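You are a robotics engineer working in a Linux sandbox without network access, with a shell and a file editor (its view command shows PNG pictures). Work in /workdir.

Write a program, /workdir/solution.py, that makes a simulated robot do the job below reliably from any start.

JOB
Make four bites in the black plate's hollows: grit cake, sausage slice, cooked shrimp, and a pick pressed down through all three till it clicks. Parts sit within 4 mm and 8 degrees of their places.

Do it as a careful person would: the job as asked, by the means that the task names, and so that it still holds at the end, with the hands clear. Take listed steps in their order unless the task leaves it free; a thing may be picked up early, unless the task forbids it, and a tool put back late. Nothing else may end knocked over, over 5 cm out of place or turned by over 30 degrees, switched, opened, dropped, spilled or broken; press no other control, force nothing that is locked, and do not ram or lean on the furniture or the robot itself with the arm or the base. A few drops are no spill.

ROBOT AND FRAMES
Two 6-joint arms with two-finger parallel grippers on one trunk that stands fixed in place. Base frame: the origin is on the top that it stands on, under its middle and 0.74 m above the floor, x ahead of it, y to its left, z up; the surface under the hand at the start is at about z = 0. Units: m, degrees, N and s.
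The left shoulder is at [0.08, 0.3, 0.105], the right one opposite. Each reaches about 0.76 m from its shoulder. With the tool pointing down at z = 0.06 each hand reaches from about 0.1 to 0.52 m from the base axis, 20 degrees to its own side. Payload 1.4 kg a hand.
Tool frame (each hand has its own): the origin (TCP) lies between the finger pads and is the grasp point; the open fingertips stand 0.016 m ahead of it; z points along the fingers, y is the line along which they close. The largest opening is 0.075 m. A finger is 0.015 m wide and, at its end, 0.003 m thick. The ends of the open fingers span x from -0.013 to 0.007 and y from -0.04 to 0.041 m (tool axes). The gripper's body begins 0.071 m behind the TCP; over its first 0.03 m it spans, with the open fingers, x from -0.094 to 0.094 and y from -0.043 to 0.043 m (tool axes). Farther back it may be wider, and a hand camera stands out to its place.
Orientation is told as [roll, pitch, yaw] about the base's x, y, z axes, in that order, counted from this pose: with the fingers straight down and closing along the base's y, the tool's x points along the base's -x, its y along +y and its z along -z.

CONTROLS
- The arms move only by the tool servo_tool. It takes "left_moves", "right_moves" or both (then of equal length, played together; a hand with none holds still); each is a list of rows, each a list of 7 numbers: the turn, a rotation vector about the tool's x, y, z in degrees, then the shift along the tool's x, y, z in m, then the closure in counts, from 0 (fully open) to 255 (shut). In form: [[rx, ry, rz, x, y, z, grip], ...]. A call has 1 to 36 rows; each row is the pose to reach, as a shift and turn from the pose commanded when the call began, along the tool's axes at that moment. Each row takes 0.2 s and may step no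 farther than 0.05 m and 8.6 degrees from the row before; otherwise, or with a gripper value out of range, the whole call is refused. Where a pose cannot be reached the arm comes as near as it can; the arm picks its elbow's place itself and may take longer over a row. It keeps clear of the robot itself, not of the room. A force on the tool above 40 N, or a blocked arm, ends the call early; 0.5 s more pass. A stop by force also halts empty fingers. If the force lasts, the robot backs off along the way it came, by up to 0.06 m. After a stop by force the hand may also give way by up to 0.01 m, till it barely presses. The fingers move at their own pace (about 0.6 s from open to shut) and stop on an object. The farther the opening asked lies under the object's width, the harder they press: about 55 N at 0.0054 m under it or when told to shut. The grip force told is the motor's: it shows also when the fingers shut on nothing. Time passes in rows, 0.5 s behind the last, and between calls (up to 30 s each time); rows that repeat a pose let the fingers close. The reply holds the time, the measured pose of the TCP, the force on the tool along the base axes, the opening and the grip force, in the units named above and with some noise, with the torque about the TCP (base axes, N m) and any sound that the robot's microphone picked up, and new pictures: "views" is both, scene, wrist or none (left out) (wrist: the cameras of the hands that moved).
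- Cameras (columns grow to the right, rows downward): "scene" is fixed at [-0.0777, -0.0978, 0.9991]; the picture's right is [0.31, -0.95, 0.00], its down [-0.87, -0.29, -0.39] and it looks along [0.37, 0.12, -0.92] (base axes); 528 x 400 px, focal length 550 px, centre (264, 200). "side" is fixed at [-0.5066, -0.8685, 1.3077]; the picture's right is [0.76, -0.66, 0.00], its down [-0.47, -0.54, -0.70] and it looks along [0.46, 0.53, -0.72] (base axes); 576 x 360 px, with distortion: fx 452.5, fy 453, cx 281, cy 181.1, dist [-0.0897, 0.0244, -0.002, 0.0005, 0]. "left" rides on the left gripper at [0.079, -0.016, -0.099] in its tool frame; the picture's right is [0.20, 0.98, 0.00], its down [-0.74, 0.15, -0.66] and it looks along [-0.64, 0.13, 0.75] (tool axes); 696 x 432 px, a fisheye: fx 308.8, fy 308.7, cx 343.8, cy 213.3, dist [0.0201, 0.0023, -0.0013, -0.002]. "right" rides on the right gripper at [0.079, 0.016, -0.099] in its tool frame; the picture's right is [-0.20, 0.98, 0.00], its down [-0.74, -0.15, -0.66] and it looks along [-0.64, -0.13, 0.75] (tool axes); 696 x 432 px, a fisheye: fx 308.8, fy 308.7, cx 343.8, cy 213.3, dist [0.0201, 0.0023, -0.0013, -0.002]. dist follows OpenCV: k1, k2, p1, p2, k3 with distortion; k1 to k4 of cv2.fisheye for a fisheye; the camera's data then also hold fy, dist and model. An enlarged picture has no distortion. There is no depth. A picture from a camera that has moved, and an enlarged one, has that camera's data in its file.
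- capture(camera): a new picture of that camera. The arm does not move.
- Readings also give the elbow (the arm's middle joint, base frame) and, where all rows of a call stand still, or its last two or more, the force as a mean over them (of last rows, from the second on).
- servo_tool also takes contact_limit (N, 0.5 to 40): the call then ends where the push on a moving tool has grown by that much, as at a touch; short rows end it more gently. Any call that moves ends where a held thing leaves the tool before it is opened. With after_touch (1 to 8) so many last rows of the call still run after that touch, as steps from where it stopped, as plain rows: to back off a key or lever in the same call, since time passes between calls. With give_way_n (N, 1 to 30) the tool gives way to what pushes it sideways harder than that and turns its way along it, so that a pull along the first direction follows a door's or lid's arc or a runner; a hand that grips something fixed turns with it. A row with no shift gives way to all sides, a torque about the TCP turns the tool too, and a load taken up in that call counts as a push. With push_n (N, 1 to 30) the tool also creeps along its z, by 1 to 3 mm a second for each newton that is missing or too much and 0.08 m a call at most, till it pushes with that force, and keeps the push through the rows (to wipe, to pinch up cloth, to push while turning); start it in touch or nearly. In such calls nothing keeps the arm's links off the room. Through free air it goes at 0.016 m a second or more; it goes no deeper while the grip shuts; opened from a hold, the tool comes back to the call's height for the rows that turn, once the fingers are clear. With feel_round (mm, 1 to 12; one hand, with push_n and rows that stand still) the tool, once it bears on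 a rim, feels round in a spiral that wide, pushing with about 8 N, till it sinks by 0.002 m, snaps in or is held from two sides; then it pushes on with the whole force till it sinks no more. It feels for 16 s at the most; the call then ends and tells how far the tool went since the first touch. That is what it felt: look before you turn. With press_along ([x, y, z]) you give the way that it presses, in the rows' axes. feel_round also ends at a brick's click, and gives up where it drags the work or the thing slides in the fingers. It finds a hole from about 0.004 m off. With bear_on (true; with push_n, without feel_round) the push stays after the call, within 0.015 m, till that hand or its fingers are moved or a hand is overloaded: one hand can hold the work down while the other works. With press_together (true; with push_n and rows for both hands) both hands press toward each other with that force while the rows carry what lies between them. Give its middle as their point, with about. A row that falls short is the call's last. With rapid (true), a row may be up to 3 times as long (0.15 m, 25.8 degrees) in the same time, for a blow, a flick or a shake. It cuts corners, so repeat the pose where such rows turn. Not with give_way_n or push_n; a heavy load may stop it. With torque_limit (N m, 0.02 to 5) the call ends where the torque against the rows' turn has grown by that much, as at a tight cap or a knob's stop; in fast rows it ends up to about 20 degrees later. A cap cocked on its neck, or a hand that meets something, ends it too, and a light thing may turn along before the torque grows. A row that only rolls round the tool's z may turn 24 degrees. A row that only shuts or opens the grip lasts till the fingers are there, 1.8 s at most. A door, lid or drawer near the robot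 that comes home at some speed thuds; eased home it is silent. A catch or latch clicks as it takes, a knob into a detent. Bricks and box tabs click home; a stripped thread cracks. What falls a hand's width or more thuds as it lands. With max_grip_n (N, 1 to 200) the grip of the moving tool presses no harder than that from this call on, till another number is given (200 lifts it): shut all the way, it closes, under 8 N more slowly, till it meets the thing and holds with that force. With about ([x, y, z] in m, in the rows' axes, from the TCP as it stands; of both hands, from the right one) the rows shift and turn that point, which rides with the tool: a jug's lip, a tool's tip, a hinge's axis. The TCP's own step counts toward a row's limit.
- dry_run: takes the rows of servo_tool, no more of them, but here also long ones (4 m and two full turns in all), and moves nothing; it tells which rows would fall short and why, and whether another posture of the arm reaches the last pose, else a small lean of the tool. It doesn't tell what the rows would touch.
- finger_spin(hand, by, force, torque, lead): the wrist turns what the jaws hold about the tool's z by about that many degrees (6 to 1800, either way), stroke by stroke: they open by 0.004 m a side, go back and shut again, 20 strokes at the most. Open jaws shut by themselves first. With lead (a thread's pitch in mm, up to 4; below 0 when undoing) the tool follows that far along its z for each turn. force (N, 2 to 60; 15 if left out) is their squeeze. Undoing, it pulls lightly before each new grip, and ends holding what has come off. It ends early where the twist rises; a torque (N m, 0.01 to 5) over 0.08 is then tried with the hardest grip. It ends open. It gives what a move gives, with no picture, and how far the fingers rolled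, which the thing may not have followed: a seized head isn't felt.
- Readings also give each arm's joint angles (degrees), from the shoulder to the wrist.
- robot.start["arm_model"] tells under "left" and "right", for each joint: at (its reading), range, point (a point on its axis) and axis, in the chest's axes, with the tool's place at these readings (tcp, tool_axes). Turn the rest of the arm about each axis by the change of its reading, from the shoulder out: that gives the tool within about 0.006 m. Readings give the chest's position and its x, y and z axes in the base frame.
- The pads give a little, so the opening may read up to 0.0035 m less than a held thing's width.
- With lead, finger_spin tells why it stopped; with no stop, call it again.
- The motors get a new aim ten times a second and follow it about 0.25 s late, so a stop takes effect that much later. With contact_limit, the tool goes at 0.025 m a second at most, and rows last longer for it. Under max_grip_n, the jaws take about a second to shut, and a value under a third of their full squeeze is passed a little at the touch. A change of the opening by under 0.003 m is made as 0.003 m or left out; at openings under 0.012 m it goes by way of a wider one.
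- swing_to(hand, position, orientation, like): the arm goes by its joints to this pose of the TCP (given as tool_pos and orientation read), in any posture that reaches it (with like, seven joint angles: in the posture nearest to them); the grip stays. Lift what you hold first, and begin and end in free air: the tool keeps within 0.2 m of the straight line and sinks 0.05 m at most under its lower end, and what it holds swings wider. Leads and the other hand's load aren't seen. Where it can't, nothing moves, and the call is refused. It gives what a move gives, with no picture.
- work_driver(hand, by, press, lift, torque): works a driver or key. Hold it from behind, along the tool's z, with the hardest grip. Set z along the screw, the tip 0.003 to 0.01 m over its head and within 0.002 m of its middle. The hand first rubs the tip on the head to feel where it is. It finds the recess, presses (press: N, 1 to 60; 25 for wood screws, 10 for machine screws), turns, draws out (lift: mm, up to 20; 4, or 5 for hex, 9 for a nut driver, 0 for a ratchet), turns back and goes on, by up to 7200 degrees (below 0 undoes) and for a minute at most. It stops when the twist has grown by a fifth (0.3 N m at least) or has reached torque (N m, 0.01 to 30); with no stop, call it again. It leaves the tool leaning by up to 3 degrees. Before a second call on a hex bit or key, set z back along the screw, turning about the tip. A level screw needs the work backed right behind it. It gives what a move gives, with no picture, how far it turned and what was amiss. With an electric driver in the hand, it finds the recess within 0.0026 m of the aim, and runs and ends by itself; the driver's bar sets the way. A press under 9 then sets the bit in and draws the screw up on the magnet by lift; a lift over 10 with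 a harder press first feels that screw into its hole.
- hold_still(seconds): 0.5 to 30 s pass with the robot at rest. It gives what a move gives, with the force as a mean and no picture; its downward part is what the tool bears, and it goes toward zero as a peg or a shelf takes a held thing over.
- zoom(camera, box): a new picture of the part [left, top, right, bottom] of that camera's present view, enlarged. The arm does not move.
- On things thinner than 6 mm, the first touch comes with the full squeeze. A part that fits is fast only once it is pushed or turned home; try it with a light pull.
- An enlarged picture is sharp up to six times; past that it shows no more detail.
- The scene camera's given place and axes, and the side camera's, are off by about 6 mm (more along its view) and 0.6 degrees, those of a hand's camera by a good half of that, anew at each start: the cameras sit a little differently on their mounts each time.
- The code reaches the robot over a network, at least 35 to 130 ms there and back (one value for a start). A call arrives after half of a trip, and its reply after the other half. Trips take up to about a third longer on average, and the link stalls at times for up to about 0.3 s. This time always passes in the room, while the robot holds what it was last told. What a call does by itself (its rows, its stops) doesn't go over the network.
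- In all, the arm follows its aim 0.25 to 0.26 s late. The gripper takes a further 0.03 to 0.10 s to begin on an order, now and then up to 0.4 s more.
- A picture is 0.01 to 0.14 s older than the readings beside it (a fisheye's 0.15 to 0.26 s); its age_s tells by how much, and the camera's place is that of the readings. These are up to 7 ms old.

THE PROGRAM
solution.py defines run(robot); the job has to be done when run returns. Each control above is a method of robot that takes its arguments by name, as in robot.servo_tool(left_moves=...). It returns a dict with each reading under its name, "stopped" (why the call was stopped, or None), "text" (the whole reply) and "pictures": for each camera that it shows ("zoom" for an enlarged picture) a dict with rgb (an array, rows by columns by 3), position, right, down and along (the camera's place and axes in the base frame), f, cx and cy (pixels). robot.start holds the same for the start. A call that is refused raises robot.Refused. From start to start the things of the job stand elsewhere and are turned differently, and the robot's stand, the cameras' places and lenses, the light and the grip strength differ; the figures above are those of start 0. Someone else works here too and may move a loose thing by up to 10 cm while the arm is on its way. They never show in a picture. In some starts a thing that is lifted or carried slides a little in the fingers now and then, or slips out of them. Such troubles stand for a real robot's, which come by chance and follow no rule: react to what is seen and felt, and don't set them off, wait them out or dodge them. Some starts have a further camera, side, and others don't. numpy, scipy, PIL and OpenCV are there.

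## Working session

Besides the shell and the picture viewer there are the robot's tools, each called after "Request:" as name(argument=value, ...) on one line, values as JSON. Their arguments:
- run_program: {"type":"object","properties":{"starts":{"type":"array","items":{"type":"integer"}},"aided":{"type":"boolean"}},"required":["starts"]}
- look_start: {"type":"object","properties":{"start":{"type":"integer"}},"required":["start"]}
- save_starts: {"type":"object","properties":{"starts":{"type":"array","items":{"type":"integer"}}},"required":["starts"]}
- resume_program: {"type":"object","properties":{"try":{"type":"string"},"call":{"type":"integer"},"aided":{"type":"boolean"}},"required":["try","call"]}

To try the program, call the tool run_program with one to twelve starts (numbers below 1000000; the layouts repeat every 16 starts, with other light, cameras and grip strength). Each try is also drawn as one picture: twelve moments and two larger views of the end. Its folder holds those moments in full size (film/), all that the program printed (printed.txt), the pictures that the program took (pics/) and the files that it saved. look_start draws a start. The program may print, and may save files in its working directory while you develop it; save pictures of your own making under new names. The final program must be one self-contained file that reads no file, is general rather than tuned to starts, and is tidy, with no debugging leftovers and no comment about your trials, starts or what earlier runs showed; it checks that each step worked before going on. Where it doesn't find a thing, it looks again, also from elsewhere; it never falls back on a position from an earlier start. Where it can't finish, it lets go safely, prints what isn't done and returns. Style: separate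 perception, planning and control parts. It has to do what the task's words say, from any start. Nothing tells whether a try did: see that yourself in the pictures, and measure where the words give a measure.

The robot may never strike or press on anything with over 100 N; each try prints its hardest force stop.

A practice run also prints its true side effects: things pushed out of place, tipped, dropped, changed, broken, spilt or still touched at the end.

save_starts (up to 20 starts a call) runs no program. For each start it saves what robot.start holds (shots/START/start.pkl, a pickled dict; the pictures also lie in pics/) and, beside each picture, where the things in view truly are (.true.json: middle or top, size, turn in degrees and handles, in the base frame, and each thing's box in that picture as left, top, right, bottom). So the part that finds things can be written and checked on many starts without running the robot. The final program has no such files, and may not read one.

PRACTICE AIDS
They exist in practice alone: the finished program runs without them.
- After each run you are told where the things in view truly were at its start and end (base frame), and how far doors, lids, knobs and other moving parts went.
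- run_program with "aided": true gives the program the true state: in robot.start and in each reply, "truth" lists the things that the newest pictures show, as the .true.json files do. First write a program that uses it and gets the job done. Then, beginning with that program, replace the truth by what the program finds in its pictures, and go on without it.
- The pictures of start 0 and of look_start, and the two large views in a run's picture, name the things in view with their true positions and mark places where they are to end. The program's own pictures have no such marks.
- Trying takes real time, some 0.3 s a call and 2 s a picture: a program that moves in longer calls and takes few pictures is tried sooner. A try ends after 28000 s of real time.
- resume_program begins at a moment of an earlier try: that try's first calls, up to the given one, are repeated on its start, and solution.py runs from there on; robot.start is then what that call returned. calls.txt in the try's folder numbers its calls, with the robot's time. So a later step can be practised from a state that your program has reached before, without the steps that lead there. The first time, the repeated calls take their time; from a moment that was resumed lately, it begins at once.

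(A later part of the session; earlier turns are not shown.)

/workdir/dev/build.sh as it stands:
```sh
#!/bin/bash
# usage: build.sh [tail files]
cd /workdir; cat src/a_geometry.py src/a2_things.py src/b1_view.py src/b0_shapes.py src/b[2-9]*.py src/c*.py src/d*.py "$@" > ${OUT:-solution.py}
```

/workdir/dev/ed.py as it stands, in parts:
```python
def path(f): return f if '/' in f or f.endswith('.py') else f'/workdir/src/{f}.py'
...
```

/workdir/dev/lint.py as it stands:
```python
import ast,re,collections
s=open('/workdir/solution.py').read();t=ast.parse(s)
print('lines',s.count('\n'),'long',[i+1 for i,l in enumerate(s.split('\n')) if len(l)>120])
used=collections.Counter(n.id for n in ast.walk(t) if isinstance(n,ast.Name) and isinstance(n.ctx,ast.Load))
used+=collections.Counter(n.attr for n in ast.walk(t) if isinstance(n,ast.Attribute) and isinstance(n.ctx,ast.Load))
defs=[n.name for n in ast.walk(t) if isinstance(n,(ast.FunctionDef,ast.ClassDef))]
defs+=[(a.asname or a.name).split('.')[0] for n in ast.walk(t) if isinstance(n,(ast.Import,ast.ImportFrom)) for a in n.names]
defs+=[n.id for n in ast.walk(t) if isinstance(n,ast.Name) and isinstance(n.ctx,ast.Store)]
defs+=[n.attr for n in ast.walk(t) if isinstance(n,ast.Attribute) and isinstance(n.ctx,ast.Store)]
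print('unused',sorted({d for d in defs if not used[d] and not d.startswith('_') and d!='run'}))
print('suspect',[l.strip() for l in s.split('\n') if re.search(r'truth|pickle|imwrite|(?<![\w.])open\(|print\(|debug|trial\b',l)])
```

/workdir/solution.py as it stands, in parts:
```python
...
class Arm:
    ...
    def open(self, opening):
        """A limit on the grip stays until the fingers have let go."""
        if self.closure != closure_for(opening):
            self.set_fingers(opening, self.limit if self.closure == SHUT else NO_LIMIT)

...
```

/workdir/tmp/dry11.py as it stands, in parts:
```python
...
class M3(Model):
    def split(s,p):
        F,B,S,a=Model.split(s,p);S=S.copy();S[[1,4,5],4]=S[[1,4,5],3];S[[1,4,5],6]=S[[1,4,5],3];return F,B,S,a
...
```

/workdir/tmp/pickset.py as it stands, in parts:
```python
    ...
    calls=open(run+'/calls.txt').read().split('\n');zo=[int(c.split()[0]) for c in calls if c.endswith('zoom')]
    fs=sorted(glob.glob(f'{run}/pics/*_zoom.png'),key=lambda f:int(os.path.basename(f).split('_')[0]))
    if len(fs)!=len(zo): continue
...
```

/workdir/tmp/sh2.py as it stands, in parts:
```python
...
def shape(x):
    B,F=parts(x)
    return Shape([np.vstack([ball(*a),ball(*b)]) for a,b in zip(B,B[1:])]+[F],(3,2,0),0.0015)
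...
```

```bash
cd /workdir && dev/build.sh && python dev/lint.py && cp solution.py tmp/final_b.py && cp -r src tmp/src_ctx20b && diff tmp/final_a.py tmp/final_b.py; grep -n "#" solution.py | cut -c1-170
```

```text
lines 1969 long []
unused []
suspect ['def open(self, opening):', 'print(f"Setback: {setback}.")', 'print(f"Bite {hollow + 1}:", f"not done, it lacks: {lacks}." if lacks else "done.")']
77,80d76
< def tilt(pose):
<     return np.arccos(np.clip(pose[..., 2, 2], -1, 1))
< 
< 
409c405
< PICK_SHAFT = lathe([(0.0004, 0), (0.002, 0.009), (0.002, 0.061)])
---
> PICK_SHAFT = lathe([(0.0004, 0), (0.00183, 0.009), (0.00183, 0.061)])
630a627,630
> # How far a held part may stray along the pads, across them and upward, in mm; then how far it may turn about these.
> HELD_PLAY = {kind: np.multiply(play, [0.001] * 3 + [DEG] * 3) for kind, play in (
>     (CAKE, (0.7, 0.7, 2, 0.01, 0.01, 0.01)), (SAUSAGE, (0.7, 0.7, 2, 0.01, 0.01, 0.01)),
>     (SHRIMP, (0.7, 0.7, 2, 0.5, 1, 6)), (PICK, (3, 0.3, 2, 0.5, 6, 0.01)))}
644a645,651
> def between_pads(pose, tool):
>     """A round part's pose with its axis in the plane midway between the pads."""
>     local = inverse(tool) @ pose
>     axis = local[:3, 2]
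>     return tool @ frame(origin(local) * [1, 0, 1], turn(np.cross(axis, unit(axis * [1, 0, 1]))) @ local[:3, :3])
> 
> 
652,653c659
<     turns = np.array({SHRIMP: (0.5, 1, 6), PICK: (1.5, 4, 0.01)}.get(part.kind, (0.01,) * 3)) * DEG
<     freedom = np.block([[axes, np.cross(lever, axes.T).T], [0 * axes, axes]]) * [0.0007, 0.0007, 0.002, *turns]
---
>     freedom = np.block([[axes, np.cross(lever, axes.T).T], [0 * axes, axes]]) * HELD_PLAY[part.kind]
655c661,662
<         starts, reaches = shifted(part.pose, np.outer([0, -0.004, -0.008], upward)), (24, 16, 10, 6, 4, 3, 3)
---
>         pose, reaches = between_pads(part.pose, tool), (24, 16, 10, 6, 4, 3, 3)
>         starts = shifted(pose, np.outer([0, -0.004, -0.008], upward))
657,658c664,666
<         starts, reaches = [part.pose, search(view, shape, part.pose, 0.01, trial_turns(part.kind))[0]], (10, 6, 4, 3, 3)
<     fit = best_fit(refine(view, shape, start, freedom @ freedom.T, reaches, part.pose) for start in starts)
---
>         pose, reaches = part.pose, (10, 6, 4, 3, 3)
>         starts = [pose, search(view, shape, pose, 0.01, trial_turns(part.kind))[0]]
>     fit = best_fit(refine(view, shape, start, freedom @ freedom.T, reaches, pose) for start in starts)
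22:# ======================================================================================== geometry
116:    seat: float  # the height of its underside in a finished bite
117:    width: float  # the opening at which the fingers touch it
118:    force: float  # with which the fingers shut on it, in N; 0 where shutting may dent it
119:    clearance: float  # of the fingertips over its underside
120:    lift: float  # how far it goes straight up and down
121:    lean: float  # of the hand, where there is a choice
130:# The recipe card's steps: which part goes into which hollows, counted from the left.
132:SHRIMP_MIDDLE, SHRIMP_WIDTH = np.array([0.0008, 0.0019, 0]), 0.041  # between fingers that just touch it
133:SHRIMP_TURN = 119 * DEG  # of its open side from the plate's x, as the card draws it
137:HOLLOWS = np.array([[x, 0, 0] for x in (-0.117, -0.039, 0.039, 0.117)])  # the plate's x points to the robot's right
141:STANDS = {SHRIMP: (0.05, 0.0), PICK: (0.032, 0.03)}  # radius and height of the piece of tray or holder under one part
142:PICK_HEAD = 0.069  # its middle, from the tip
148:PAD_POINT = np.array([-0.001, 0, 0.012])  # in tool axes; it meets a held part's axis
158:# ====================================================================================== perception
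381:# A shrimp is a row of balls (x, y, z, radius) round its curl, which opens towards x, and a flat tail fan.
406:# The grip squashes the outline of a cake or slice, so only its hole counts while it is held.
496:# A measured pose, how uncertain it is, and the share of the thing's edges that were met.
567:# What is usual for an arm's errors and how far they stray: joint offsets, its foot's shift and tilt, its camera's turn.
626:SURE, VERY_SURE = 0.5, 0.75  # the share of its edges that must be met for a thing that is expected, and for a new one
627:# How far a held part may stray along the pads, across them and upward, in mm; then how far it may turn about these.
690:# ======================================================================================== planning
692:HAND_WEIGHT = np.array([-0.03, 0, -0.1])  # where it acts, in tool axes
693:SAG = np.array([0, 1.6, -0.7, 6.5, 9.8, 0]) * DEG  # of each joint, for a metre of that weight's lever
790:# Balls that stand in for the left hand: x, y, z in tool axes, radius and wanted clearance.
791:# A finger's y counts from its pad.
803:AMPLE_ROOM = 0.025  # between the arm and the robot's body
804:LEAST_ROOM = 0.2  # as a share of the wanted clearance
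1090:# The hand leans about the line along which it closes; in tight spots that line is canted a little as well.
1094:SHRIMP_PINCH = 65 * DEG  # the line along which it is closed on best
1095:PLAY_TO_TAKE, PLAY_TO_LEAVE = 0.0145, 0.01  # of the open fingers
1096:MOST_DROP = 0.0025  # how high over its place a part may be let go
1099:# An arm takes a part with the tool at grip, in the part's frame; it goes to a hollow, or first to a spot on the table.
1229:# ========================================================================================= control
1233:STIFFNESS = np.array([80, 80, 80, 10, 10, 10])  # of the motors, in N m per radian
1234:BENDING = SAG / 7  # that the readings do not show, per N m
1236:HELD_UP = 0.005  # a tool that stays so far over its aim rests on something
1239:GRIP_STEP = 0.003  # the least that the opening can change by
1240:RUN_IN = 0.0013  # from so much wider than firm food, one step holds it without a dent
1241:FOOD_STIFFNESS = 2200  # in N/m
1242:LEAST_HOLD, LIGHT_TOUCH, FIRM_GRIP, NO_LIMIT = 0.5, 0.9, 1.7, 200  # in N
1243:HAND_BOX = [194, 4, 494, 304]  # the part of a hand's picture with the fingertips and what lies under them
1264:        self.way = np.zeros(6)  # that each joint last moved
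1503:MOST_ATTEMPTS = 4  # to place a part before it is put back and taken anew
1514:        self.busy = None  # the arm that is not parked
1515:        self.last_goal = None  # an arm and the posture that it was sent to
1516:        self.move, self.in_hand = None, None  # of the part that is held
1518:        self.phantoms = []  # parts that were not there when the hand came
1519:        self.maybes = []  # doubtful finds since the last survey
1521:    # ------------------------------------------------------------------ getting about
1556:    # ------------------------------------------------------------------ looking
1728:    # ------------------------------------------------------------------ taking
1799:    # ------------------------------------------------------------------ placing
1905:    # ------------------------------------------------------------------ the whole
```

Request:
run_program(starts=[1012,1013,1014,1015,1016,1017,1018,1019,1020,1021,1022,1023])

```text
start 1012: the program ran to its end; ended at 876 s after 588 calls; force stops 0; side effects: none; picture: runs/087_start1012/film.png
truly, at the start (base frame, m): long stoneware plate middle [0.293, -0.161, 0.006], turned -91.0 degrees; grit cake middle [0.462, 0.164, 0.01], turned 90.0 degrees; sausage slice middle [0.093, 0.03, 0.005], turned 29.0 degrees; cooked shrimp middle [0.463, -0.081, 0.011], turned -85.0 degrees; grit cake middle [0.079, -0.107, 0.01], turned -98.0 degrees; sausage slice middle [0.336, 0.057, 0.005], turned 68.0 degrees; cooked shrimp middle [0.458, -0.159, 0.011], turned 5.0 degrees; grit cake middle [0.607, 0.098, 0.01], turned 66.0 degrees; sausage slice middle [0.256, -0.571, 0.005], turned 0.0 degrees; cooked shrimp middle [0.451, -0.235, 0.011], turned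 120.0 degrees; grit cake middle [0.34, 0.175, 0.01], turned -27.0 degrees; sausage slice middle [0.615, -0.477, 0.005], turned 44.0 degrees; cooked shrimp middle [0.444, -0.313, 0.011], turned -165.0 degrees; bamboo pick middle [0.319, -0.491, 0.044], turned -101.0 degrees; bamboo pick middle [0.364, -0.5, 0.044], turned -101.0 degrees; bamboo pick middle [0.409, -0.509, 0.044], turned -101.0 degrees
truly, at the end (base frame, m): long stoneware plate middle [0.293, -0.161, 0.006], turned -91.0 degrees; grit cake middle [0.296, -0.044, 0.017], turned 57.0 degrees; sausage slice middle [0.295, -0.122, 0.032], turned -3.0 degrees; cooked shrimp middle [0.293, -0.2, 0.044], turned 28.0 degrees; grit cake middle [0.29, -0.278, 0.017], turned -111.0 degrees; sausage slice middle [0.292, -0.2, 0.032], turned 45.0 degrees; cooked shrimp middle [0.295, -0.122, 0.044], turned 27.0 degrees; grit cake middle [0.293, -0.2, 0.017], turned 53.0 degrees; sausage slice middle [0.29, -0.279, 0.032], turned 57.0 degrees; cooked shrimp middle [0.291, -0.279, 0.044], turned 27.0 degrees; grit cake middle [0.295, -0.122, 0.017], turned -65.0 degrees; sausage slice middle [0.297, -0.044, 0.032], turned 52.0 degrees; cooked shrimp middle [0.297, -0.045, 0.044], turned 26.0 degrees; bamboo pick middle [0.296, -0.044, 0.05], turned -24.0 degrees; bamboo pick middle [0.295, -0.122, 0.05], turned -34.0 degrees; bamboo pick middle [0.29, -0.278, 0.05], turned -68.0 degrees
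Bite 1: done.
Bite 2: done.
Bite 3: done.
Bite 4: done.

start 1013: the program ran to its end; ended at 969 s after 654 calls; force stops 0; side effects: none; picture: runs/087_start1013/film.png
truly, at the start (base frame, m): long stoneware plate middle [0.312, 0.075, 0.006], turned -94.0 degrees; grit cake middle [0.478, 0.521, 0.01], turned 174.0 degrees; sausage slice middle [0.158, 0.228, 0.005], turned -21.0 degrees; cooked shrimp middle [0.438, 0.217, 0.011], turned -80.0 degrees; grit cake middle [0.301, 0.412, 0.01], turned 65.0 degrees; sausage slice middle [0.486, 0.404, 0.005], turned 121.0 degrees; cooked shrimp middle [0.438, 0.14, 0.011], turned 10.0 degrees; grit cake middle [0.398, 0.388, 0.01], turned -44.0 degrees; sausage slice middle [0.202, -0.014, 0.005], turned 130.0 degrees; cooked shrimp middle [0.437, 0.063, 0.011], turned 125.0 degrees; grit cake middle [0.192, 0.356, 0.01], turned 161.0 degrees; sausage slice middle [0.543, -0.212, 0.005], turned -157.0 degrees; cooked shrimp middle [0.436, -0.016, 0.011], turned -160.0 degrees; bamboo pick middle [0.331, -0.147, 0.044], turned -106.0 degrees; bamboo pick middle [0.375, -0.16, 0.044], turned -106.0 degrees; bamboo pick middle [0.419, -0.173, 0.044], turned -106.0 degrees
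truly, at the end (base frame, m): long stoneware plate middle [0.312, 0.075, 0.006], turned -94.0 degrees; grit cake middle [0.305, -0.041, 0.017], turned 140.0 degrees; sausage slice middle [0.319, 0.191, 0.032], turned -104.0 degrees; cooked shrimp middle [0.321, 0.191, 0.044], turned 27.0 degrees; grit cake middle [0.31, 0.037, 0.017], turned 52.0 degrees; sausage slice middle [0.314, 0.115, 0.032], turned 65.0 degrees; cooked shrimp middle [0.316, 0.114, 0.044], turned 24.0 degrees; grit cake middle [0.314, 0.115, 0.017], turned -64.0 degrees; sausage slice middle [0.311, 0.036, 0.032], turned 120.0 degrees; cooked shrimp middle [0.31, 0.036, 0.044], turned 24.0 degrees; grit cake middle [0.32, 0.191, 0.017], turned 127.0 degrees; sausage slice middle [0.304, -0.041, 0.032], turned 78.0 degrees; cooked shrimp middle [0.306, -0.042, 0.044], turned 25.0 degrees; bamboo pick middle [0.32, 0.191, 0.05], turned -67.0 degrees; bamboo pick middle [0.314, 0.115, 0.05], turned -34.0 degrees; bamboo pick middle [0.305, -0.041, 0.05], turned -79.0 degrees
Setback: a grit cake is no longer where it was.
Bite 1: done.
Bite 2: done.
Bite 3: done.
Bite 4: done.

start 1014: the program ran to its end; ended at 836 s after 594 calls; force stops 0; side effects: none; picture: runs/087_start1014/film.png
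truly, at the start (base frame, m): long stoneware plate middle [0.323, 0.121, 0.006], turned -87.0 degrees; grit cake middle [0.352, 0.468, 0.01], turned -82.0 degrees; sausage slice middle [0.211, 0.14, 0.005], turned 175.0 degrees; cooked shrimp middle [0.446, 0.221, 0.011], turned -76.0 degrees; grit cake middle [0.513, 0.355, 0.01], turned 136.0 degrees; sausage slice middle [0.427, 0.53, 0.005], turned 27.0 degrees; cooked shrimp middle [0.452, 0.143, 0.011], turned 14.0 degrees; grit cake middle [0.181, 0.289, 0.01], turned 118.0 degrees; sausage slice middle [0.171, 0.039, 0.005], turned -54.0 degrees; cooked shrimp middle [0.457, 0.067, 0.011], turned 129.0 degrees; grit cake middle [0.393, 0.385, 0.01], turned 123.0 degrees; sausage slice middle [0.161, -0.149, 0.005], turned -114.0 degrees; cooked shrimp middle [0.462, -0.011, 0.011], turned -156.0 degrees; bamboo pick middle [0.305, -0.151, 0.044], turned -75.0 degrees; bamboo pick middle [0.349, -0.139, 0.044], turned -75.0 degrees; bamboo pick middle [0.393, -0.127, 0.044], turned -75.0 degrees
truly, at the end (base frame, m): long stoneware plate middle [0.323, 0.121, 0.006], turned -87.0 degrees; grit cake middle [0.325, 0.081, 0.017], turned -144.0 degrees; sausage slice middle [0.325, 0.082, 0.032], turned 180.0 degrees; cooked shrimp middle [0.322, 0.159, 0.044], turned 31.0 degrees; grit cake middle [0.328, 0.004, 0.017], turned 54.0 degrees; sausage slice middle [0.317, 0.237, 0.032], turned 2.0 degrees; cooked shrimp middle [0.318, 0.237, 0.044], turned 32.0 degrees; grit cake middle [0.317, 0.238, 0.017], turned 79.0 degrees; sausage slice middle [0.321, 0.16, 0.032], turned -33.0 degrees; cooked shrimp middle [0.328, 0.004, 0.044], turned 33.0 degrees; grit cake middle [0.322, 0.16, 0.017], turned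 83.0 degrees; sausage slice middle [0.328, 0.004, 0.032], turned -102.0 degrees; cooked shrimp middle [0.325, 0.081, 0.044], turned 32.0 degrees; bamboo pick middle [0.317, 0.238, 0.05], turned -14.0 degrees; bamboo pick middle [0.322, 0.16, 0.05], turned -44.0 degrees; bamboo pick middle [0.328, 0.004, 0.05], turned -62.0 degrees
Bite 1: done.
Bite 2: done.
Bite 3: done.
Bite 4: done.

start 1015: the program ran to its end; ended at 891 s after 600 calls; force stops 0; side effects: none; picture: runs/087_start1015/film.png
truly, at the start (base frame, m): long stoneware plate middle [0.322, 0.063, 0.006], turned -89.0 degrees; grit cake middle [0.151, -0.035, 0.01], turned -152.0 degrees; sausage slice middle [0.528, 0.365, 0.005], turned 17.0 degrees; cooked shrimp middle [0.481, 0.205, 0.011], turned -81.0 degrees; grit cake middle [0.306, 0.277, 0.01], turned 116.0 degrees; sausage slice middle [0.196, 0.311, 0.005], turned 53.0 degrees; cooked shrimp middle [0.48, 0.127, 0.011], turned 9.0 degrees; grit cake middle [0.341, 0.39, 0.01], turned -118.0 degrees; sausage slice middle [0.42, -0.279, 0.005], turned -79.0 degrees; cooked shrimp middle [0.479, 0.05, 0.011], turned 124.0 degrees; grit cake middle [0.19, 0.057, 0.01], turned 135.0 degrees; sausage slice middle [0.233, -0.092, 0.005], turned -77.0 degrees; cooked shrimp middle [0.476, -0.028, 0.011], turned -161.0 degrees; bamboo pick middle [0.36, -0.173, 0.044], turned -104.0 degrees; bamboo pick middle [0.405, -0.185, 0.044], turned -104.0 degrees; bamboo pick middle [0.449, -0.196, 0.044], turned -104.0 degrees
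truly, at the end (base frame, m): long stoneware plate middle [0.322, 0.063, 0.006], turned -89.0 degrees; grit cake middle [0.323, 0.023, 0.017], turned -168.0 degrees; sausage slice middle [0.324, 0.023, 0.032], turned -38.0 degrees; cooked shrimp middle [0.323, 0.024, 0.044], turned 29.0 degrees; grit cake middle [0.321, 0.103, 0.017], turned 86.0 degrees; sausage slice middle [0.319, 0.18, 0.032], turned -16.0 degrees; cooked shrimp middle [0.32, 0.18, 0.044], turned 30.0 degrees; grit cake middle [0.321, 0.18, 0.017], turned -163.0 degrees; sausage slice middle [0.324, -0.055, 0.032], turned -35.0 degrees; cooked shrimp middle [0.322, 0.102, 0.044], turned 30.0 degrees; grit cake middle [0.324, -0.055, 0.017], turned 112.0 degrees; sausage slice middle [0.321, 0.102, 0.032], turned -47.0 degrees; cooked shrimp middle [0.326, -0.055, 0.044], turned 29.0 degrees; bamboo pick middle [0.321, 0.18, 0.05], turned -73.0 degrees; bamboo pick middle [0.323, 0.023, 0.05], turned -75.0 degrees; bamboo pick middle [0.324, -0.055, 0.05], turned -72.0 degrees
Bite 1: done.
Bite 2: done.
Bite 3: done.
Bite 4: done.

start 1016: the program ran to its end; ended at 782 s after 560 calls; force stops 0; side effects: none; picture: runs/087_start1016/film.png
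truly, at the start (base frame, m): long stoneware plate middle [0.27, 0.046, 0.006], turned -91.0 degrees; grit cake middle [0.179, 0.139, 0.01], turned -91.0 degrees; sausage slice middle [0.107, 0.18, 0.005], turned -83.0 degrees; cooked shrimp middle [0.414, 0.187, 0.011], turned -76.0 degrees; grit cake middle [0.385, 0.37, 0.01], turned -55.0 degrees; sausage slice middle [0.53, 0.321, 0.005], turned -72.0 degrees; cooked shrimp middle [0.42, 0.109, 0.011], turned 14.0 degrees; grit cake middle [0.308, 0.275, 0.01], turned 75.0 degrees; sausage slice middle [0.322, -0.314, 0.005], turned -175.0 degrees; cooked shrimp middle [0.424, 0.033, 0.011], turned 129.0 degrees; grit cake middle [0.222, 0.263, 0.01], turned 120.0 degrees; sausage slice middle [0.11, 0.059, 0.005], turned 126.0 degrees; cooked shrimp middle [0.428, -0.046, 0.011], turned -156.0 degrees; bamboo pick middle [0.272, -0.162, 0.044], turned -99.0 degrees; bamboo pick middle [0.317, -0.169, 0.044], turned -99.0 degrees; bamboo pick middle [0.362, -0.176, 0.044], turned -99.0 degrees
truly, at the end (base frame, m): long stoneware plate middle [0.27, 0.046, 0.006], turned -91.0 degrees; grit cake middle [0.271, 0.085, 0.017], turned -88.0 degrees; sausage slice middle [0.274, 0.162, 0.032], turned -80.0 degrees; cooked shrimp middle [0.272, 0.084, 0.044], turned 28.0 degrees; grit cake middle [0.269, 0.007, 0.017], turned -123.0 degrees; sausage slice middle [0.271, 0.086, 0.032], turned 169.0 degrees; cooked shrimp middle [0.274, 0.162, 0.044], turned 28.0 degrees; grit cake middle [0.274, 0.162, 0.017], turned 47.0 degrees; sausage slice middle [0.269, -0.071, 0.032], turned -126.0 degrees; cooked shrimp middle [0.268, -0.071, 0.044], turned 30.0 degrees; grit cake middle [0.269, -0.07, 0.017],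 turned 144.0 degrees; sausage slice middle [0.269, 0.007, 0.032], turned 118.0 degrees; cooked shrimp middle [0.271, 0.006, 0.044], turned 29.0 degrees; bamboo pick middle [0.274, 0.162, 0.05], turned -65.0 degrees; bamboo pick middle [0.269, 0.007, 0.05], turned -74.0 degrees; bamboo pick middle [0.269, -0.07, 0.05], turned -70.0 degrees
Bite 1: done.
Bite 2: done.
Bite 3: done.
Bite 4: done.

start 1017: the program ran to its end; ended at 832 s after 591 calls; force stops 0; side effects: none; picture: runs/087_start1017/film.png
truly, at the start (base frame, m): long stoneware plate middle [0.315, 0.142, 0.006], turned -93.0 degrees; grit cake middle [0.268, 0.388, 0.01], turned 85.0 degrees; sausage slice middle [0.413, 0.363, 0.005], turned -118.0 degrees; cooked shrimp middle [0.429, 0.212, 0.011], turned -76.0 degrees; grit cake middle [0.319, 0.482, 0.01], turned -4.0 degrees; sausage slice middle [0.602, 0.391, 0.005], turned 36.0 degrees; cooked shrimp middle [0.435, 0.134, 0.011], turned 14.0 degrees; grit cake middle [0.129, 0.176, 0.01], turned 35.0 degrees; sausage slice middle [0.214, 0.035, 0.005], turned 49.0 degrees; cooked shrimp middle [0.44, 0.058, 0.011], turned 129.0 degrees; grit cake middle [0.214, 0.483, 0.01], turned 110.0 degrees; sausage slice middle [0.458, -0.263, 0.005], turned -138.0 degrees; cooked shrimp middle [0.444, -0.021, 0.011], turned -156.0 degrees; bamboo pick middle [0.266, -0.138, 0.044], turned -81.0 degrees; bamboo pick middle [0.311, -0.131, 0.044], turned -81.0 degrees; bamboo pick middle [0.357, -0.124, 0.044], turned -81.0 degrees
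truly, at the end (base frame, m): long stoneware plate middle [0.315, 0.142, 0.006], turned -93.0 degrees; grit cake middle [0.314, 0.104, 0.017], turned 32.0 degrees; sausage slice middle [0.316, 0.18, 0.032], turned -171.0 degrees; cooked shrimp middle [0.314, 0.103, 0.044], turned 27.0 degrees; grit cake middle [0.321, 0.259, 0.017], turned -41.0 degrees; sausage slice middle [0.321, 0.259, 0.032], turned 6.0 degrees; cooked shrimp middle [0.322, 0.259, 0.044], turned 26.0 degrees; grit cake middle [0.317, 0.181, 0.017], turned 42.0 degrees; sausage slice middle [0.314, 0.103, 0.032], turned 70.0 degrees; cooked shrimp middle [0.311, 0.024, 0.044], turned 26.0 degrees; grit cake middle [0.312, 0.025, 0.017], turned 16.0 degrees; sausage slice middle [0.312, 0.025, 0.032], turned -97.0 degrees; cooked shrimp middle [0.317, 0.18, 0.044], turned 27.0 degrees; bamboo pick middle [0.317, 0.181, 0.05], turned -40.0 degrees; bamboo pick middle [0.321, 0.259, 0.05], turned -6.0 degrees; bamboo pick middle [0.314, 0.104, 0.05], turned -53.0 degrees
Bite 1: done.
Bite 2: done.
Bite 3: done.
Bite 4: done.

start 1018: the program ran to its end; ended at 929 s after 682 calls; force stops 0; side effects: none; picture: runs/087_start1018/film.png
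truly, at the start (base frame, m): long stoneware plate middle [0.312, 0.102, 0.006], turned -91.0 degrees; grit cake middle [0.12, 0.061, 0.01], turned -157.0 degrees; sausage slice middle [0.499, 0.37, 0.005], turned 165.0 degrees; cooked shrimp middle [0.435, 0.238, 0.011], turned -72.0 degrees; grit cake middle [0.608, 0.382, 0.01], turned -63.0 degrees; sausage slice middle [0.373, 0.441, 0.005], turned 173.0 degrees; cooked shrimp middle [0.448, 0.161, 0.011], turned 18.0 degrees; grit cake middle [0.207, 0.198, 0.01], turned -53.0 degrees; sausage slice middle [0.137, -0.172, 0.005], turned 26.0 degrees; cooked shrimp middle [0.458, 0.085, 0.011], turned 133.0 degrees; grit cake middle [0.305, 0.363, 0.01], turned -21.0 degrees; sausage slice middle [0.182, -0.04, 0.005], turned 154.0 degrees; cooked shrimp middle [0.469, 0.008, 0.011], turned -152.0 degrees; bamboo pick middle [0.36, -0.175, 0.044], turned -79.0 degrees; bamboo pick middle [0.405, -0.166, 0.044], turned -79.0 degrees; bamboo pick middle [0.45, -0.157, 0.044], turned -79.0 degrees
truly, at the end (base frame, m): long stoneware plate middle [0.312, 0.102, 0.006], turned -91.0 degrees; grit cake middle [0.312, 0.063, 0.017], turned -124.0 degrees; sausage slice middle [0.312, 0.218, 0.032], turned 121.0 degrees; cooked shrimp middle [0.314, 0.141, 0.044], turned 28.0 degrees; grit cake middle [0.31, -0.015, 0.017], turned -67.0 degrees; sausage slice middle [0.313, 0.142, 0.032], turned 110.0 degrees; cooked shrimp middle [0.313, 0.063, 0.044], turned 28.0 degrees; grit cake middle [0.313, 0.141, 0.017], turned -66.0 degrees; sausage slice middle [0.31, -0.015, 0.032], turned -7.0 degrees; cooked shrimp middle [0.314, 0.218, 0.044], turned 28.0 degrees; grit cake middle [0.313, 0.219, 0.017], turned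 -33.0 degrees; sausage slice middle [0.312, 0.063, 0.032], turned -179.0 degrees; cooked shrimp middle [0.311, -0.014, 0.044], turned 27.0 degrees; bamboo pick middle [0.313, 0.219, 0.05], turned -38.0 degrees; bamboo pick middle [0.312, 0.063, 0.05], turned -52.0 degrees; bamboo pick middle [0.31, -0.015, 0.05], turned -42.0 degrees
Setback: the fingers did not close on a sausage slice.
Bite 1: done.
Bite 2: done.
Bite 3: done.
Bite 4: done.

start 1019: the program ran to its end; ended at 893 s after 656 calls; force stops 0; side effects: none; picture: runs/087_start1019/film.png
truly, at the start (base frame, m): long stoneware plate middle [0.297, -0.121, 0.006], turned -91.0 degrees; grit cake middle [0.072, 0.121, 0.01], turned 5.0 degrees; sausage slice middle [0.257, 0.2, 0.005], turned 128.0 degrees; cooked shrimp middle [0.474, 0.054, 0.011], turned -89.0 degrees; grit cake middle [0.465, 0.225, 0.01], turned -17.0 degrees; sausage slice middle [0.363, 0.315, 0.005], turned -137.0 degrees; cooked shrimp middle [0.462, -0.023, 0.011], turned 1.0 degrees; grit cake middle [0.188, -0.139, 0.01], turned -38.0 degrees; sausage slice middle [0.132, -0.38, 0.005], turned 30.0 degrees; cooked shrimp middle [0.449, -0.099, 0.011], turned 116.0 degrees; grit cake middle [0.169, 0.206, 0.01], turned 176.0 degrees; sausage slice middle [0.43, -0.505, 0.005], turned 161.0 degrees; cooked shrimp middle [0.435, -0.176, 0.011], turned -169.0 degrees; bamboo pick middle [0.243, -0.406, 0.044], turned -88.0 degrees; bamboo pick middle [0.289, -0.404, 0.044], turned -88.0 degrees; bamboo pick middle [0.335, -0.403, 0.044], turned -88.0 degrees
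truly, at the end (base frame, m): long stoneware plate middle [0.297, -0.121, 0.006], turned -91.0 degrees; grit cake middle [0.299, -0.083, 0.017], turned 5.0 degrees; sausage slice middle [0.299, -0.084, 0.032], turned 64.0 degrees; cooked shrimp middle [0.301, -0.006, 0.044], turned 28.0 degrees; grit cake middle [0.296, -0.161, 0.017], turned -69.0 degrees; sausage slice middle [0.301, -0.005, 0.032], turned -144.0 degrees; cooked shrimp middle [0.296, -0.24, 0.044], turned 28.0 degrees; grit cake middle [0.295, -0.24, 0.017], turned -74.0 degrees; sausage slice middle [0.296, -0.24, 0.032], turned -66.0 degrees; cooked shrimp middle [0.298, -0.161, 0.044], turned 27.0 degrees; grit cake middle [0.301, -0.004, 0.017], turned 133.0 degrees; sausage slice middle [0.297, -0.16, 0.032], turned -146.0 degrees; cooked shrimp middle [0.298, -0.082, 0.044], turned 29.0 degrees; bamboo pick middle [0.295, -0.24, 0.05], turned -153.0 degrees; bamboo pick middle [0.296, -0.161, 0.05], turned -78.0 degrees; bamboo pick middle [0.301, -0.004, 0.05], turned -21.0 degrees
Setback: a sausage slice is no longer where it was.
Setback: the right arm stopped: out of reach.
Bite 1: done.
Bite 2: done.
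Bite 3: done.
Bite 4: done.

start 1020: the program ran to its end; ended at 1007 s after 685 calls; force stops 0; side effects: none; picture: runs/087_start1020/film.png
truly, at the start (base frame, m): long stoneware plate middle [0.201, 0.051, 0.006], turned 122.0 degrees; grit cake middle [0.201, 0.282, 0.01], turned -52.0 degrees; sausage slice middle [0.524, 0.362, 0.005], turned 37.0 degrees; cooked shrimp middle [0.445, 0.225, 0.011], turned -82.0 degrees; grit cake middle [0.4, 0.477, 0.01], turned -151.0 degrees; sausage slice middle [0.282, 0.459, 0.005], turned 41.0 degrees; cooked shrimp middle [0.444, 0.147, 0.011], turned 8.0 degrees; grit cake middle [0.376, 0.344, 0.01], turned 67.0 degrees; sausage slice middle [0.528, -0.187, 0.005], turned -36.0 degrees; cooked shrimp middle [0.44, 0.07, 0.011], turned 123.0 degrees; grit cake middle [0.601, 0.357, 0.01], turned -169.0 degrees; sausage slice middle [0.172, -0.156, 0.005], turned -130.0 degrees; cooked shrimp middle [0.437, -0.008, 0.011], turned -162.0 degrees; bamboo pick middle [0.311, -0.186, 0.044], turned -89.0 degrees; bamboo pick middle [0.357, -0.186, 0.044], turned -89.0 degrees; bamboo pick middle [0.403, -0.185, 0.044], turned -89.0 degrees
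truly, at the end (base frame, m): long stoneware plate middle [0.201, 0.051, 0.006], turned 122.0 degrees; grit cake middle [0.264, -0.048, 0.017], turned -135.0 degrees; sausage slice middle [0.264, -0.048, 0.032], turned -64.0 degrees; cooked shrimp middle [0.14, 0.151, 0.044], turned 62.0 degrees; grit cake middle [0.223, 0.019, 0.017], turned 131.0 degrees; sausage slice middle [0.138, 0.15, 0.032], turned -42.0 degrees; cooked shrimp middle [0.182, 0.083, 0.044], turned 61.0 degrees; grit cake middle [0.181, 0.085, 0.017], turned -2.0 degrees; sausage slice middle [0.181, 0.085, 0.032], turned 10.0 degrees; cooked shrimp middle [0.223, 0.017, 0.044], turned 61.0 degrees; grit cake middle [0.139, 0.15, 0.017], turned 114.0 degrees; sausage slice middle [0.222, 0.018, 0.032], turned -104.0 degrees; cooked shrimp middle [0.264, -0.05, 0.044], turned 61.0 degrees; bamboo pick middle [0.139, 0.15, 0.05], turned 6.0 degrees; bamboo pick middle [0.223, 0.019, 0.05], turned -49.0 degrees; bamboo pick middle [0.181, 0.085, 0.05], turned -37.0 degrees
Setback: the fingers did not get round a grit cake.
Bite 1: done.
Bite 2: done.
Bite 3: done.
Bite 4: done.

start 1021: the program ran to its end; ended at 825 s after 599 calls; force stops 0; side effects: none; picture: runs/087_start1021/film.png
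truly, at the start (base frame, m): long stoneware plate middle [0.291, -0.115, 0.006], turned -86.0 degrees; grit cake middle [0.2, 0.246, 0.01], turned -44.0 degrees; sausage slice middle [0.308, 0.132, 0.005], turned 93.0 degrees; cooked shrimp middle [0.445, 0.098, 0.011], turned -76.0 degrees; grit cake middle [0.111, 0.131, 0.01], turned -89.0 degrees; sausage slice middle [0.409, 0.255, 0.005], turned 70.0 degrees; cooked shrimp middle [0.452, 0.02, 0.011], turned 14.0 degrees; grit cake middle [0.202, 0.147, 0.01], turned 37.0 degrees; sausage slice middle [0.235, -0.38, 0.005], turned -64.0 degrees; cooked shrimp middle [0.457, -0.057, 0.011], turned 129.0 degrees; grit cake middle [0.481, 0.328, 0.01], turned 83.0 degrees; sausage slice middle [0.176, -0.067, 0.005], turned 162.0 degrees; cooked shrimp middle [0.462, -0.135, 0.011], turned -156.0 degrees; bamboo pick middle [0.349, -0.361, 0.044], turned -118.0 degrees; bamboo pick middle [0.39, -0.383, 0.044], turned -118.0 degrees; bamboo pick middle [0.431, -0.404, 0.044], turned -118.0 degrees
truly, at the end (base frame, m): long stoneware plate middle [0.291, -0.115, 0.006], turned -86.0 degrees; grit cake middle [0.283, 0.002, 0.017], turned -100.0 degrees; sausage slice middle [0.29, -0.076, 0.032], turned 65.0 degrees; cooked shrimp middle [0.289, -0.076, 0.044], turned 32.0 degrees; grit cake middle [0.294, -0.154, 0.017], turned -116.0 degrees; sausage slice middle [0.284, 0.002, 0.032], turned 27.0 degrees; cooked shrimp middle [0.3, -0.231, 0.044], turned 32.0 degrees; grit cake middle [0.299, -0.231, 0.017], turned -16.0 degrees; sausage slice middle [0.294, -0.153, 0.032], turned -26.0 degrees; cooked shrimp middle [0.293, -0.154, 0.044], turned 33.0 degrees; grit cake middle [0.289, -0.076, 0.017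], turned 51.0 degrees; sausage slice middle [0.299, -0.23, 0.032], turned 149.0 degrees; cooked shrimp middle [0.284, 0.002, 0.044], turned 33.0 degrees; bamboo pick middle [0.283, 0.002, 0.05], turned -28.0 degrees; bamboo pick middle [0.299, -0.231, 0.05], turned -97.0 degrees; bamboo pick middle [0.294, -0.154, 0.05], turned -70.0 degrees
Bite 1: done.
Bite 2: done.
Bite 3: done.
Bite 4: done.

start 1022: the program ran to its end; ended at 898 s after 619 calls; force stops 0; side effects: none; picture: runs/087_start1022/film.png
truly, at the start (base frame, m): long stoneware plate middle [0.333, 0.044, 0.006], turned -89.0 degrees; grit cake middle [0.072, 0.133, 0.01], turned 27.0 degrees; sausage slice middle [0.564, 0.268, 0.005], turned -180.0 degrees; cooked shrimp middle [0.472, 0.151, 0.011], turned -81.0 degrees; grit cake middle [0.47, 0.261, 0.01], turned 6.0 degrees; sausage slice middle [0.392, 0.323, 0.005], turned -116.0 degrees; cooked shrimp middle [0.472, 0.073, 0.011], turned 9.0 degrees; grit cake middle [0.2, 0.104, 0.01], turned 173.0 degrees; sausage slice middle [0.057, -0.119, 0.005], turned 37.0 degrees; cooked shrimp middle [0.47, -0.004, 0.011], turned 124.0 degrees; grit cake middle [0.288, 0.294, 0.01], turned -16.0 degrees; sausage slice middle [0.37, -0.352, 0.005], turned 8.0 degrees; cooked shrimp middle [0.467, -0.082, 0.011], turned -161.0 degrees; bamboo pick middle [0.252, -0.161, 0.044], turned -98.0 degrees; bamboo pick middle [0.298, -0.168, 0.044], turned -98.0 degrees; bamboo pick middle [0.343, -0.175, 0.044], turned -98.0 degrees
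truly, at the end (base frame, m): long stoneware plate middle [0.333, 0.044, 0.006], turned -89.0 degrees; grit cake middle [0.332, 0.16, 0.017], turned 45.0 degrees; sausage slice middle [0.332, 0.082, 0.032], turned 164.0 degrees; cooked shrimp middle [0.333, 0.082, 0.044], turned 28.0 degrees; grit cake middle [0.335, 0.005, 0.017], turned -31.0 degrees; sausage slice middle [0.333, 0.16, 0.032], turned -146.0 degrees; cooked shrimp middle [0.333, 0.16, 0.044], turned 29.0 degrees; grit cake middle [0.335, -0.072, 0.017], turned 146.0 degrees; sausage slice middle [0.334, -0.072, 0.032], turned 91.0 degrees; cooked shrimp middle [0.333, -0.073, 0.044], turned 29.0 degrees; grit cake middle [0.333, 0.083, 0.017], turned -56.0 degrees; sausage slice middle [0.334, 0.006, 0.032], turned 68.0 degrees; cooked shrimp middle [0.335, 0.005, 0.044], turned 29.0 degrees; bamboo pick middle [0.332, 0.16, 0.05], turned -58.0 degrees; bamboo pick middle [0.335, -0.072, 0.05], turned -95.0 degrees; bamboo pick middle [0.335, 0.005, 0.05], turned -88.0 degrees
Bite 1: done.
Bite 2: done.
Bite 3: done.
Bite 4: done.

start 1023: the program ran to its end; ended at 973 s after 814 calls; force stops 0; side effects: none; picture: runs/087_start1023/film.png
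truly, at the start (base frame, m): long stoneware plate middle [0.205, 0.079, 0.006], turned -84.0 degrees; grit cake middle [0.065, 0.465, 0.01], turned -43.0 degrees; sausage slice middle [-0.029, 0.32, 0.005], turned -78.0 degrees; cooked shrimp middle [0.367, 0.249, 0.011], turned -85.0 degrees; grit cake middle [0.238, 0.444, 0.01], turned -86.0 degrees; sausage slice middle [0.563, 0.392, 0.005], turned -164.0 degrees; cooked shrimp middle [0.361, 0.171, 0.011], turned 5.0 degrees; grit cake middle [0.298, 0.357, 0.01], turned 32.0 degrees; sausage slice middle [0.073, 0.116, 0.005], turned -66.0 degrees; cooked shrimp middle [0.354, 0.095, 0.011], turned 120.0 degrees; grit cake middle [0.354, 0.528, 0.01], turned -81.0 degrees; sausage slice middle [0.209, -0.22, 0.005], turned 180.0 degrees; cooked shrimp middle [0.346, 0.017, 0.011], turned -165.0 degrees; bamboo pick middle [0.314, -0.183, 0.044], turned -81.0 degrees; bamboo pick middle [0.36, -0.175, 0.044], turned -81.0 degrees; bamboo pick middle [0.405, -0.168, 0.044], turned -81.0 degrees
truly, at the end (base frame, m): long stoneware plate middle [0.205, 0.079, 0.006], turned -84.0 degrees; grit cake middle [0.202, 0.117, 0.017], turned 173.0 degrees; sausage slice middle [0.202, 0.118, 0.032], turned 167.0 degrees; cooked shrimp middle [0.21, 0.04, 0.044], turned 35.0 degrees; grit cake middle [0.219, -0.037, 0.017], turned 174.0 degrees; sausage slice middle [0.219, -0.036, 0.032], turned 162.0 degrees; cooked shrimp middle [0.193, 0.195, 0.044], turned 35.0 degrees; grit cake middle [0.209, 0.041, 0.017], turned -38.0 degrees; sausage slice middle [0.193, 0.196, 0.032], turned -30.0 degrees; cooked shrimp middle [0.202, 0.118, 0.044], turned 35.0 degrees; grit cake middle [0.193, 0.195, 0.017],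 turned -110.0 degrees; sausage slice middle [0.209, 0.041, 0.032], turned -120.0 degrees; cooked shrimp middle [0.219, -0.037, 0.044], turned 36.0 degrees; bamboo pick middle [0.193, 0.195, 0.05], turned -33.0 degrees; bamboo pick middle [0.209, 0.041, 0.05], turned -41.0 degrees; bamboo pick middle [0.219, -0.037, 0.05], turned -45.0 degrees
Setback: a sausage slice is no longer where it was.
Bite 1: done.
Bite 2: done.
Bite 3: done.
Bite 4: done.
```

```bash
cd /workdir && cmp solution.py tmp/final_b.py && cmp solution.py runs/087_start1012/solution.py && echo "solution.py is the file that was run"; ls runs/087_start1012 runs/087_start1012/film
cat > tmp/chk087.py <<'E'
import numpy as np
# plate (x,y,yaw); cakes; slices; shrimps (x,y,yaw); picks -- true end places in mm, as the run reported them
D={
1012:((293,-161,-91),[(296,-44),(290,-278),(293,-200),(295,-122)],[(295,-122),(292,-200),(290,-279),(297,-44)],[(293,-200,28),(295,-122,27),(291,-279,27),(297,-45,26)],[(296,-44),(295,-122),(290,-278)]),
1013:((312,75,-94),[(305,-41),(310,37),(314,115),(320,191)],[(319,191),(314,115),(311,36),(304,-41)],[(321,191,27),(316,114,24),(310,36,24),(306,-42,25)],[(320,191),(314,115),(305,-41)]),
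1014:((323,121,-87),[(325,81),(328,4),(317,238),(322,160)],[(325,82),(317,237),(321,160),(328,4)],[(322,159,31),(318,237,32),(328,4,33),(325,81,32)],[(317,238),(322,160),(328,4)]),
1015:((322,63,-89),[(323,23),(321,103),(321,180),(324,-55)],[(324,23),(319,180),(324,-55),(321,102)],[(323,24,29),(320,180,30),(322,102,30),(326,-55,29)],[(321,180),(323,23),(324,-55)]),
1016:((270,46,-91),[(271,85),(269,7),(274,162),(269,-70)],[(274,162),(271,86),(269,-71),(269,7)],[(272,84,28),(274,162,28),(268,-71,30),(271,6,29)],[(274,162),(269,7),(269,-70)]),
1017:((315,142,-93),[(314,104),(321,259),(317,181),(312,25)],[(316,180),(321,259),(314,103),(312,25)],[(314,103,27),(322,259,26),(311,24,26),(317,180,27)],[(317,181),(321,259),(314,104)]),
1018:((312,102,-91),[(312,63),(310,-15),(313,141),(313,219)],[(312,218),(313,142),(310,-15),(312,63)],[(314,141,28),(313,63,28),(314,218,28),(311,-14,27)],[(313,219),(312,63),(310,-15)]),
1019:((297,-121,-91),[(299,-83),(296,-161),(295,-240),(301,-4)],[(299,-84),(301,-5),(296,-240),(297,-160)],[(301,-6,28),(296,-240,28),(298,-161,27),(298,-82,29)],[(295,-240),(296,-161),(301,-4)]),
1020:((201,51,122),[(264,-48),(223,19),(181,85),(139,150)],[(264,-48),(138,150),(181,85),(222,18)],[(140,151,62),(182,83,61),(223,17,61),(264,-50,61)],[(139,150),(223,19),(181,85)]),
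1021:((291,-115,-86),[(283,2),(294,-154),(299,-231),(289,-76)],[(290,-76),(284,2),(294,-153),(299,-230)],[(289,-76,32),(300,-231,32),(293,-154,33),(284,2,33)],[(283,2),(299,-231),(294,-154)]),
1022:((333,44,-89),[(332,160),(335,5),(335,-72),(333,83)],[(332,82),(333,160),(334,-72),(334,6)],[(333,82,28),(333,160,29),(333,-73,29),(335,5,29)],[(332,160),(335,-72),(335,5)]),
1023:((205,79,-84),[(202,117),(219,-37),(209,41),(193,195)],[(202,118),(219,-36),(193,196),(209,41)],[(210,40,35),(193,195,35),(202,118,35),(219,-37,36)],[(193,195),(209,41),(219,-37)])}
for s,(p,*K) in D.items():
    yaw=p[2]%180-180;a=np.radians(yaw);H=np.array(p[:2])+np.outer([-117,-39,39,117],[np.cos(a),np.sin(a)])
    d=[np.linalg.norm(np.array(k)[:,None,:2]-H,axis=2) for k in K]
    print(s,'worst mm',[round(float(x.min(1).max()),1) for x in d],'hollows',[len(set(x.argmin(1))) for x in d],'shrimp turn',max(abs(t[2]-yaw-119) for t in K[2]))
E
python tmp/chk087.py; python -c "
from PIL import Image;print(Image.open('/workdir/runs/087_start1012/film.png').size)"
```

```text
solution.py is the file that was run
runs/087_start1012:
calls.txt
film
film.png
pics
printed.txt
solution.py

runs/087_start1012/film:
00_0s.png
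01_33s.png
02_77s.png
03_102s.png
04_147s.png
05_213s.png
06_303s.png
07_418s.png
08_575s.png
09_675s.png
10_791s.png
11_876s.png
1012 worst mm [1.3, 2.0, 2.2, 1.3] hollows [4, 4, 4, 3] shrimp turn 2
1013 worst mm [1.4, 1.7, 2.2, 1.4] hollows [4, 4, 4, 3] shrimp turn 2
1014 worst mm [1.1, 1.1, 1.4, 1.1] hollows [4, 4, 4, 3] shrimp turn 1
1015 worst mm [1.1, 1.7, 2.2, 1.1] hollows [4, 4, 4, 3] shrimp turn 1
1016 worst mm [2.2, 2.2, 2.2, 2.2] hollows [4, 4, 4, 3] shrimp turn 2
1017 worst mm [3.1, 3.1, 2.4, 1.4] hollows [4, 4, 4, 3] shrimp turn 1
1018 worst mm [1.0, 2.3, 1.7, 1.0] hollows [4, 4, 4, 3] shrimp turn 1
1019 worst mm [2.0, 2.4, 2.8, 2.0] hollows [4, 4, 4, 3] shrimp turn 1
1020 worst mm [1.7, 1.1, 2.0, 1.7] hollows [4, 4, 4, 3] shrimp turn 1
1021 worst mm [0.7, 1.7, 1.2, 0.7] hollows [4, 4, 4, 3] shrimp turn 1
1022 worst mm [1.4, 2.3, 2.3, 1.4] hollows [4, 4, 4, 3] shrimp turn 2
1023 worst mm [1.8, 2.2, 1.8, 1.8] hollows [4, 4, 4, 3] shrimp turn 1
(1280, 1000)
```

View /workdir/runs/087_start1019/film.png

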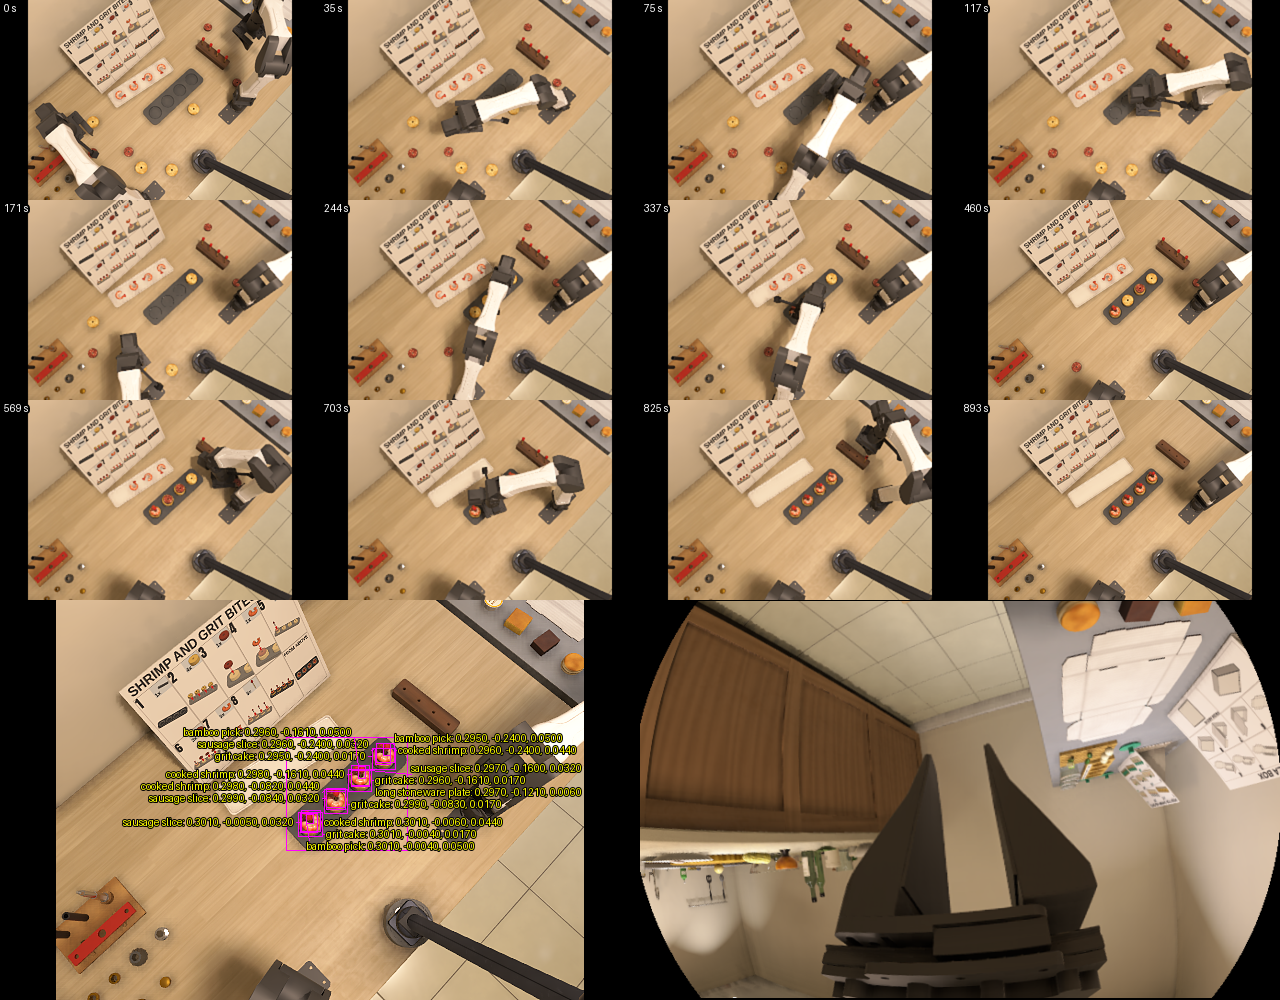

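```bash
cd /workdir && cat > tmp/last4.py <<'E'
import glob,os,sys,cv2,numpy as np
rows=[]
for d in sorted(glob.glob(f'/workdir/runs/{sys.argv[1]}_*')):
    fs=sorted(glob.glob(d+'/pics/*_zoom.png'),key=lambda f:int(os.path.basename(f).split('_')[0]))[-4:]
    ims=[]
    for f in fs:
        im=cv2.imread(f);h,w=im.shape[:2];r=int(min(h,w)*0.42)
        ims.append(cv2.resize(im[h//2-r:h//2+r,w//2-r:w//2+r],(190,190),interpolation=cv2.INTER_AREA))
    row=np.hstack(ims);cv2.putText(row,d[-4:],(4,18),0,0.6,(255,255,255),2);rows.append(cv2.copyMakeBorder(row,2,2,6,6,0))
cv2.imwrite('/workdir/tmp/last4.png',np.vstack([np.hstack(rows[i:i+2]) for i in range(0,12,2)]))
E
python tmp/last4.py 087
```

```text
(no output)
```

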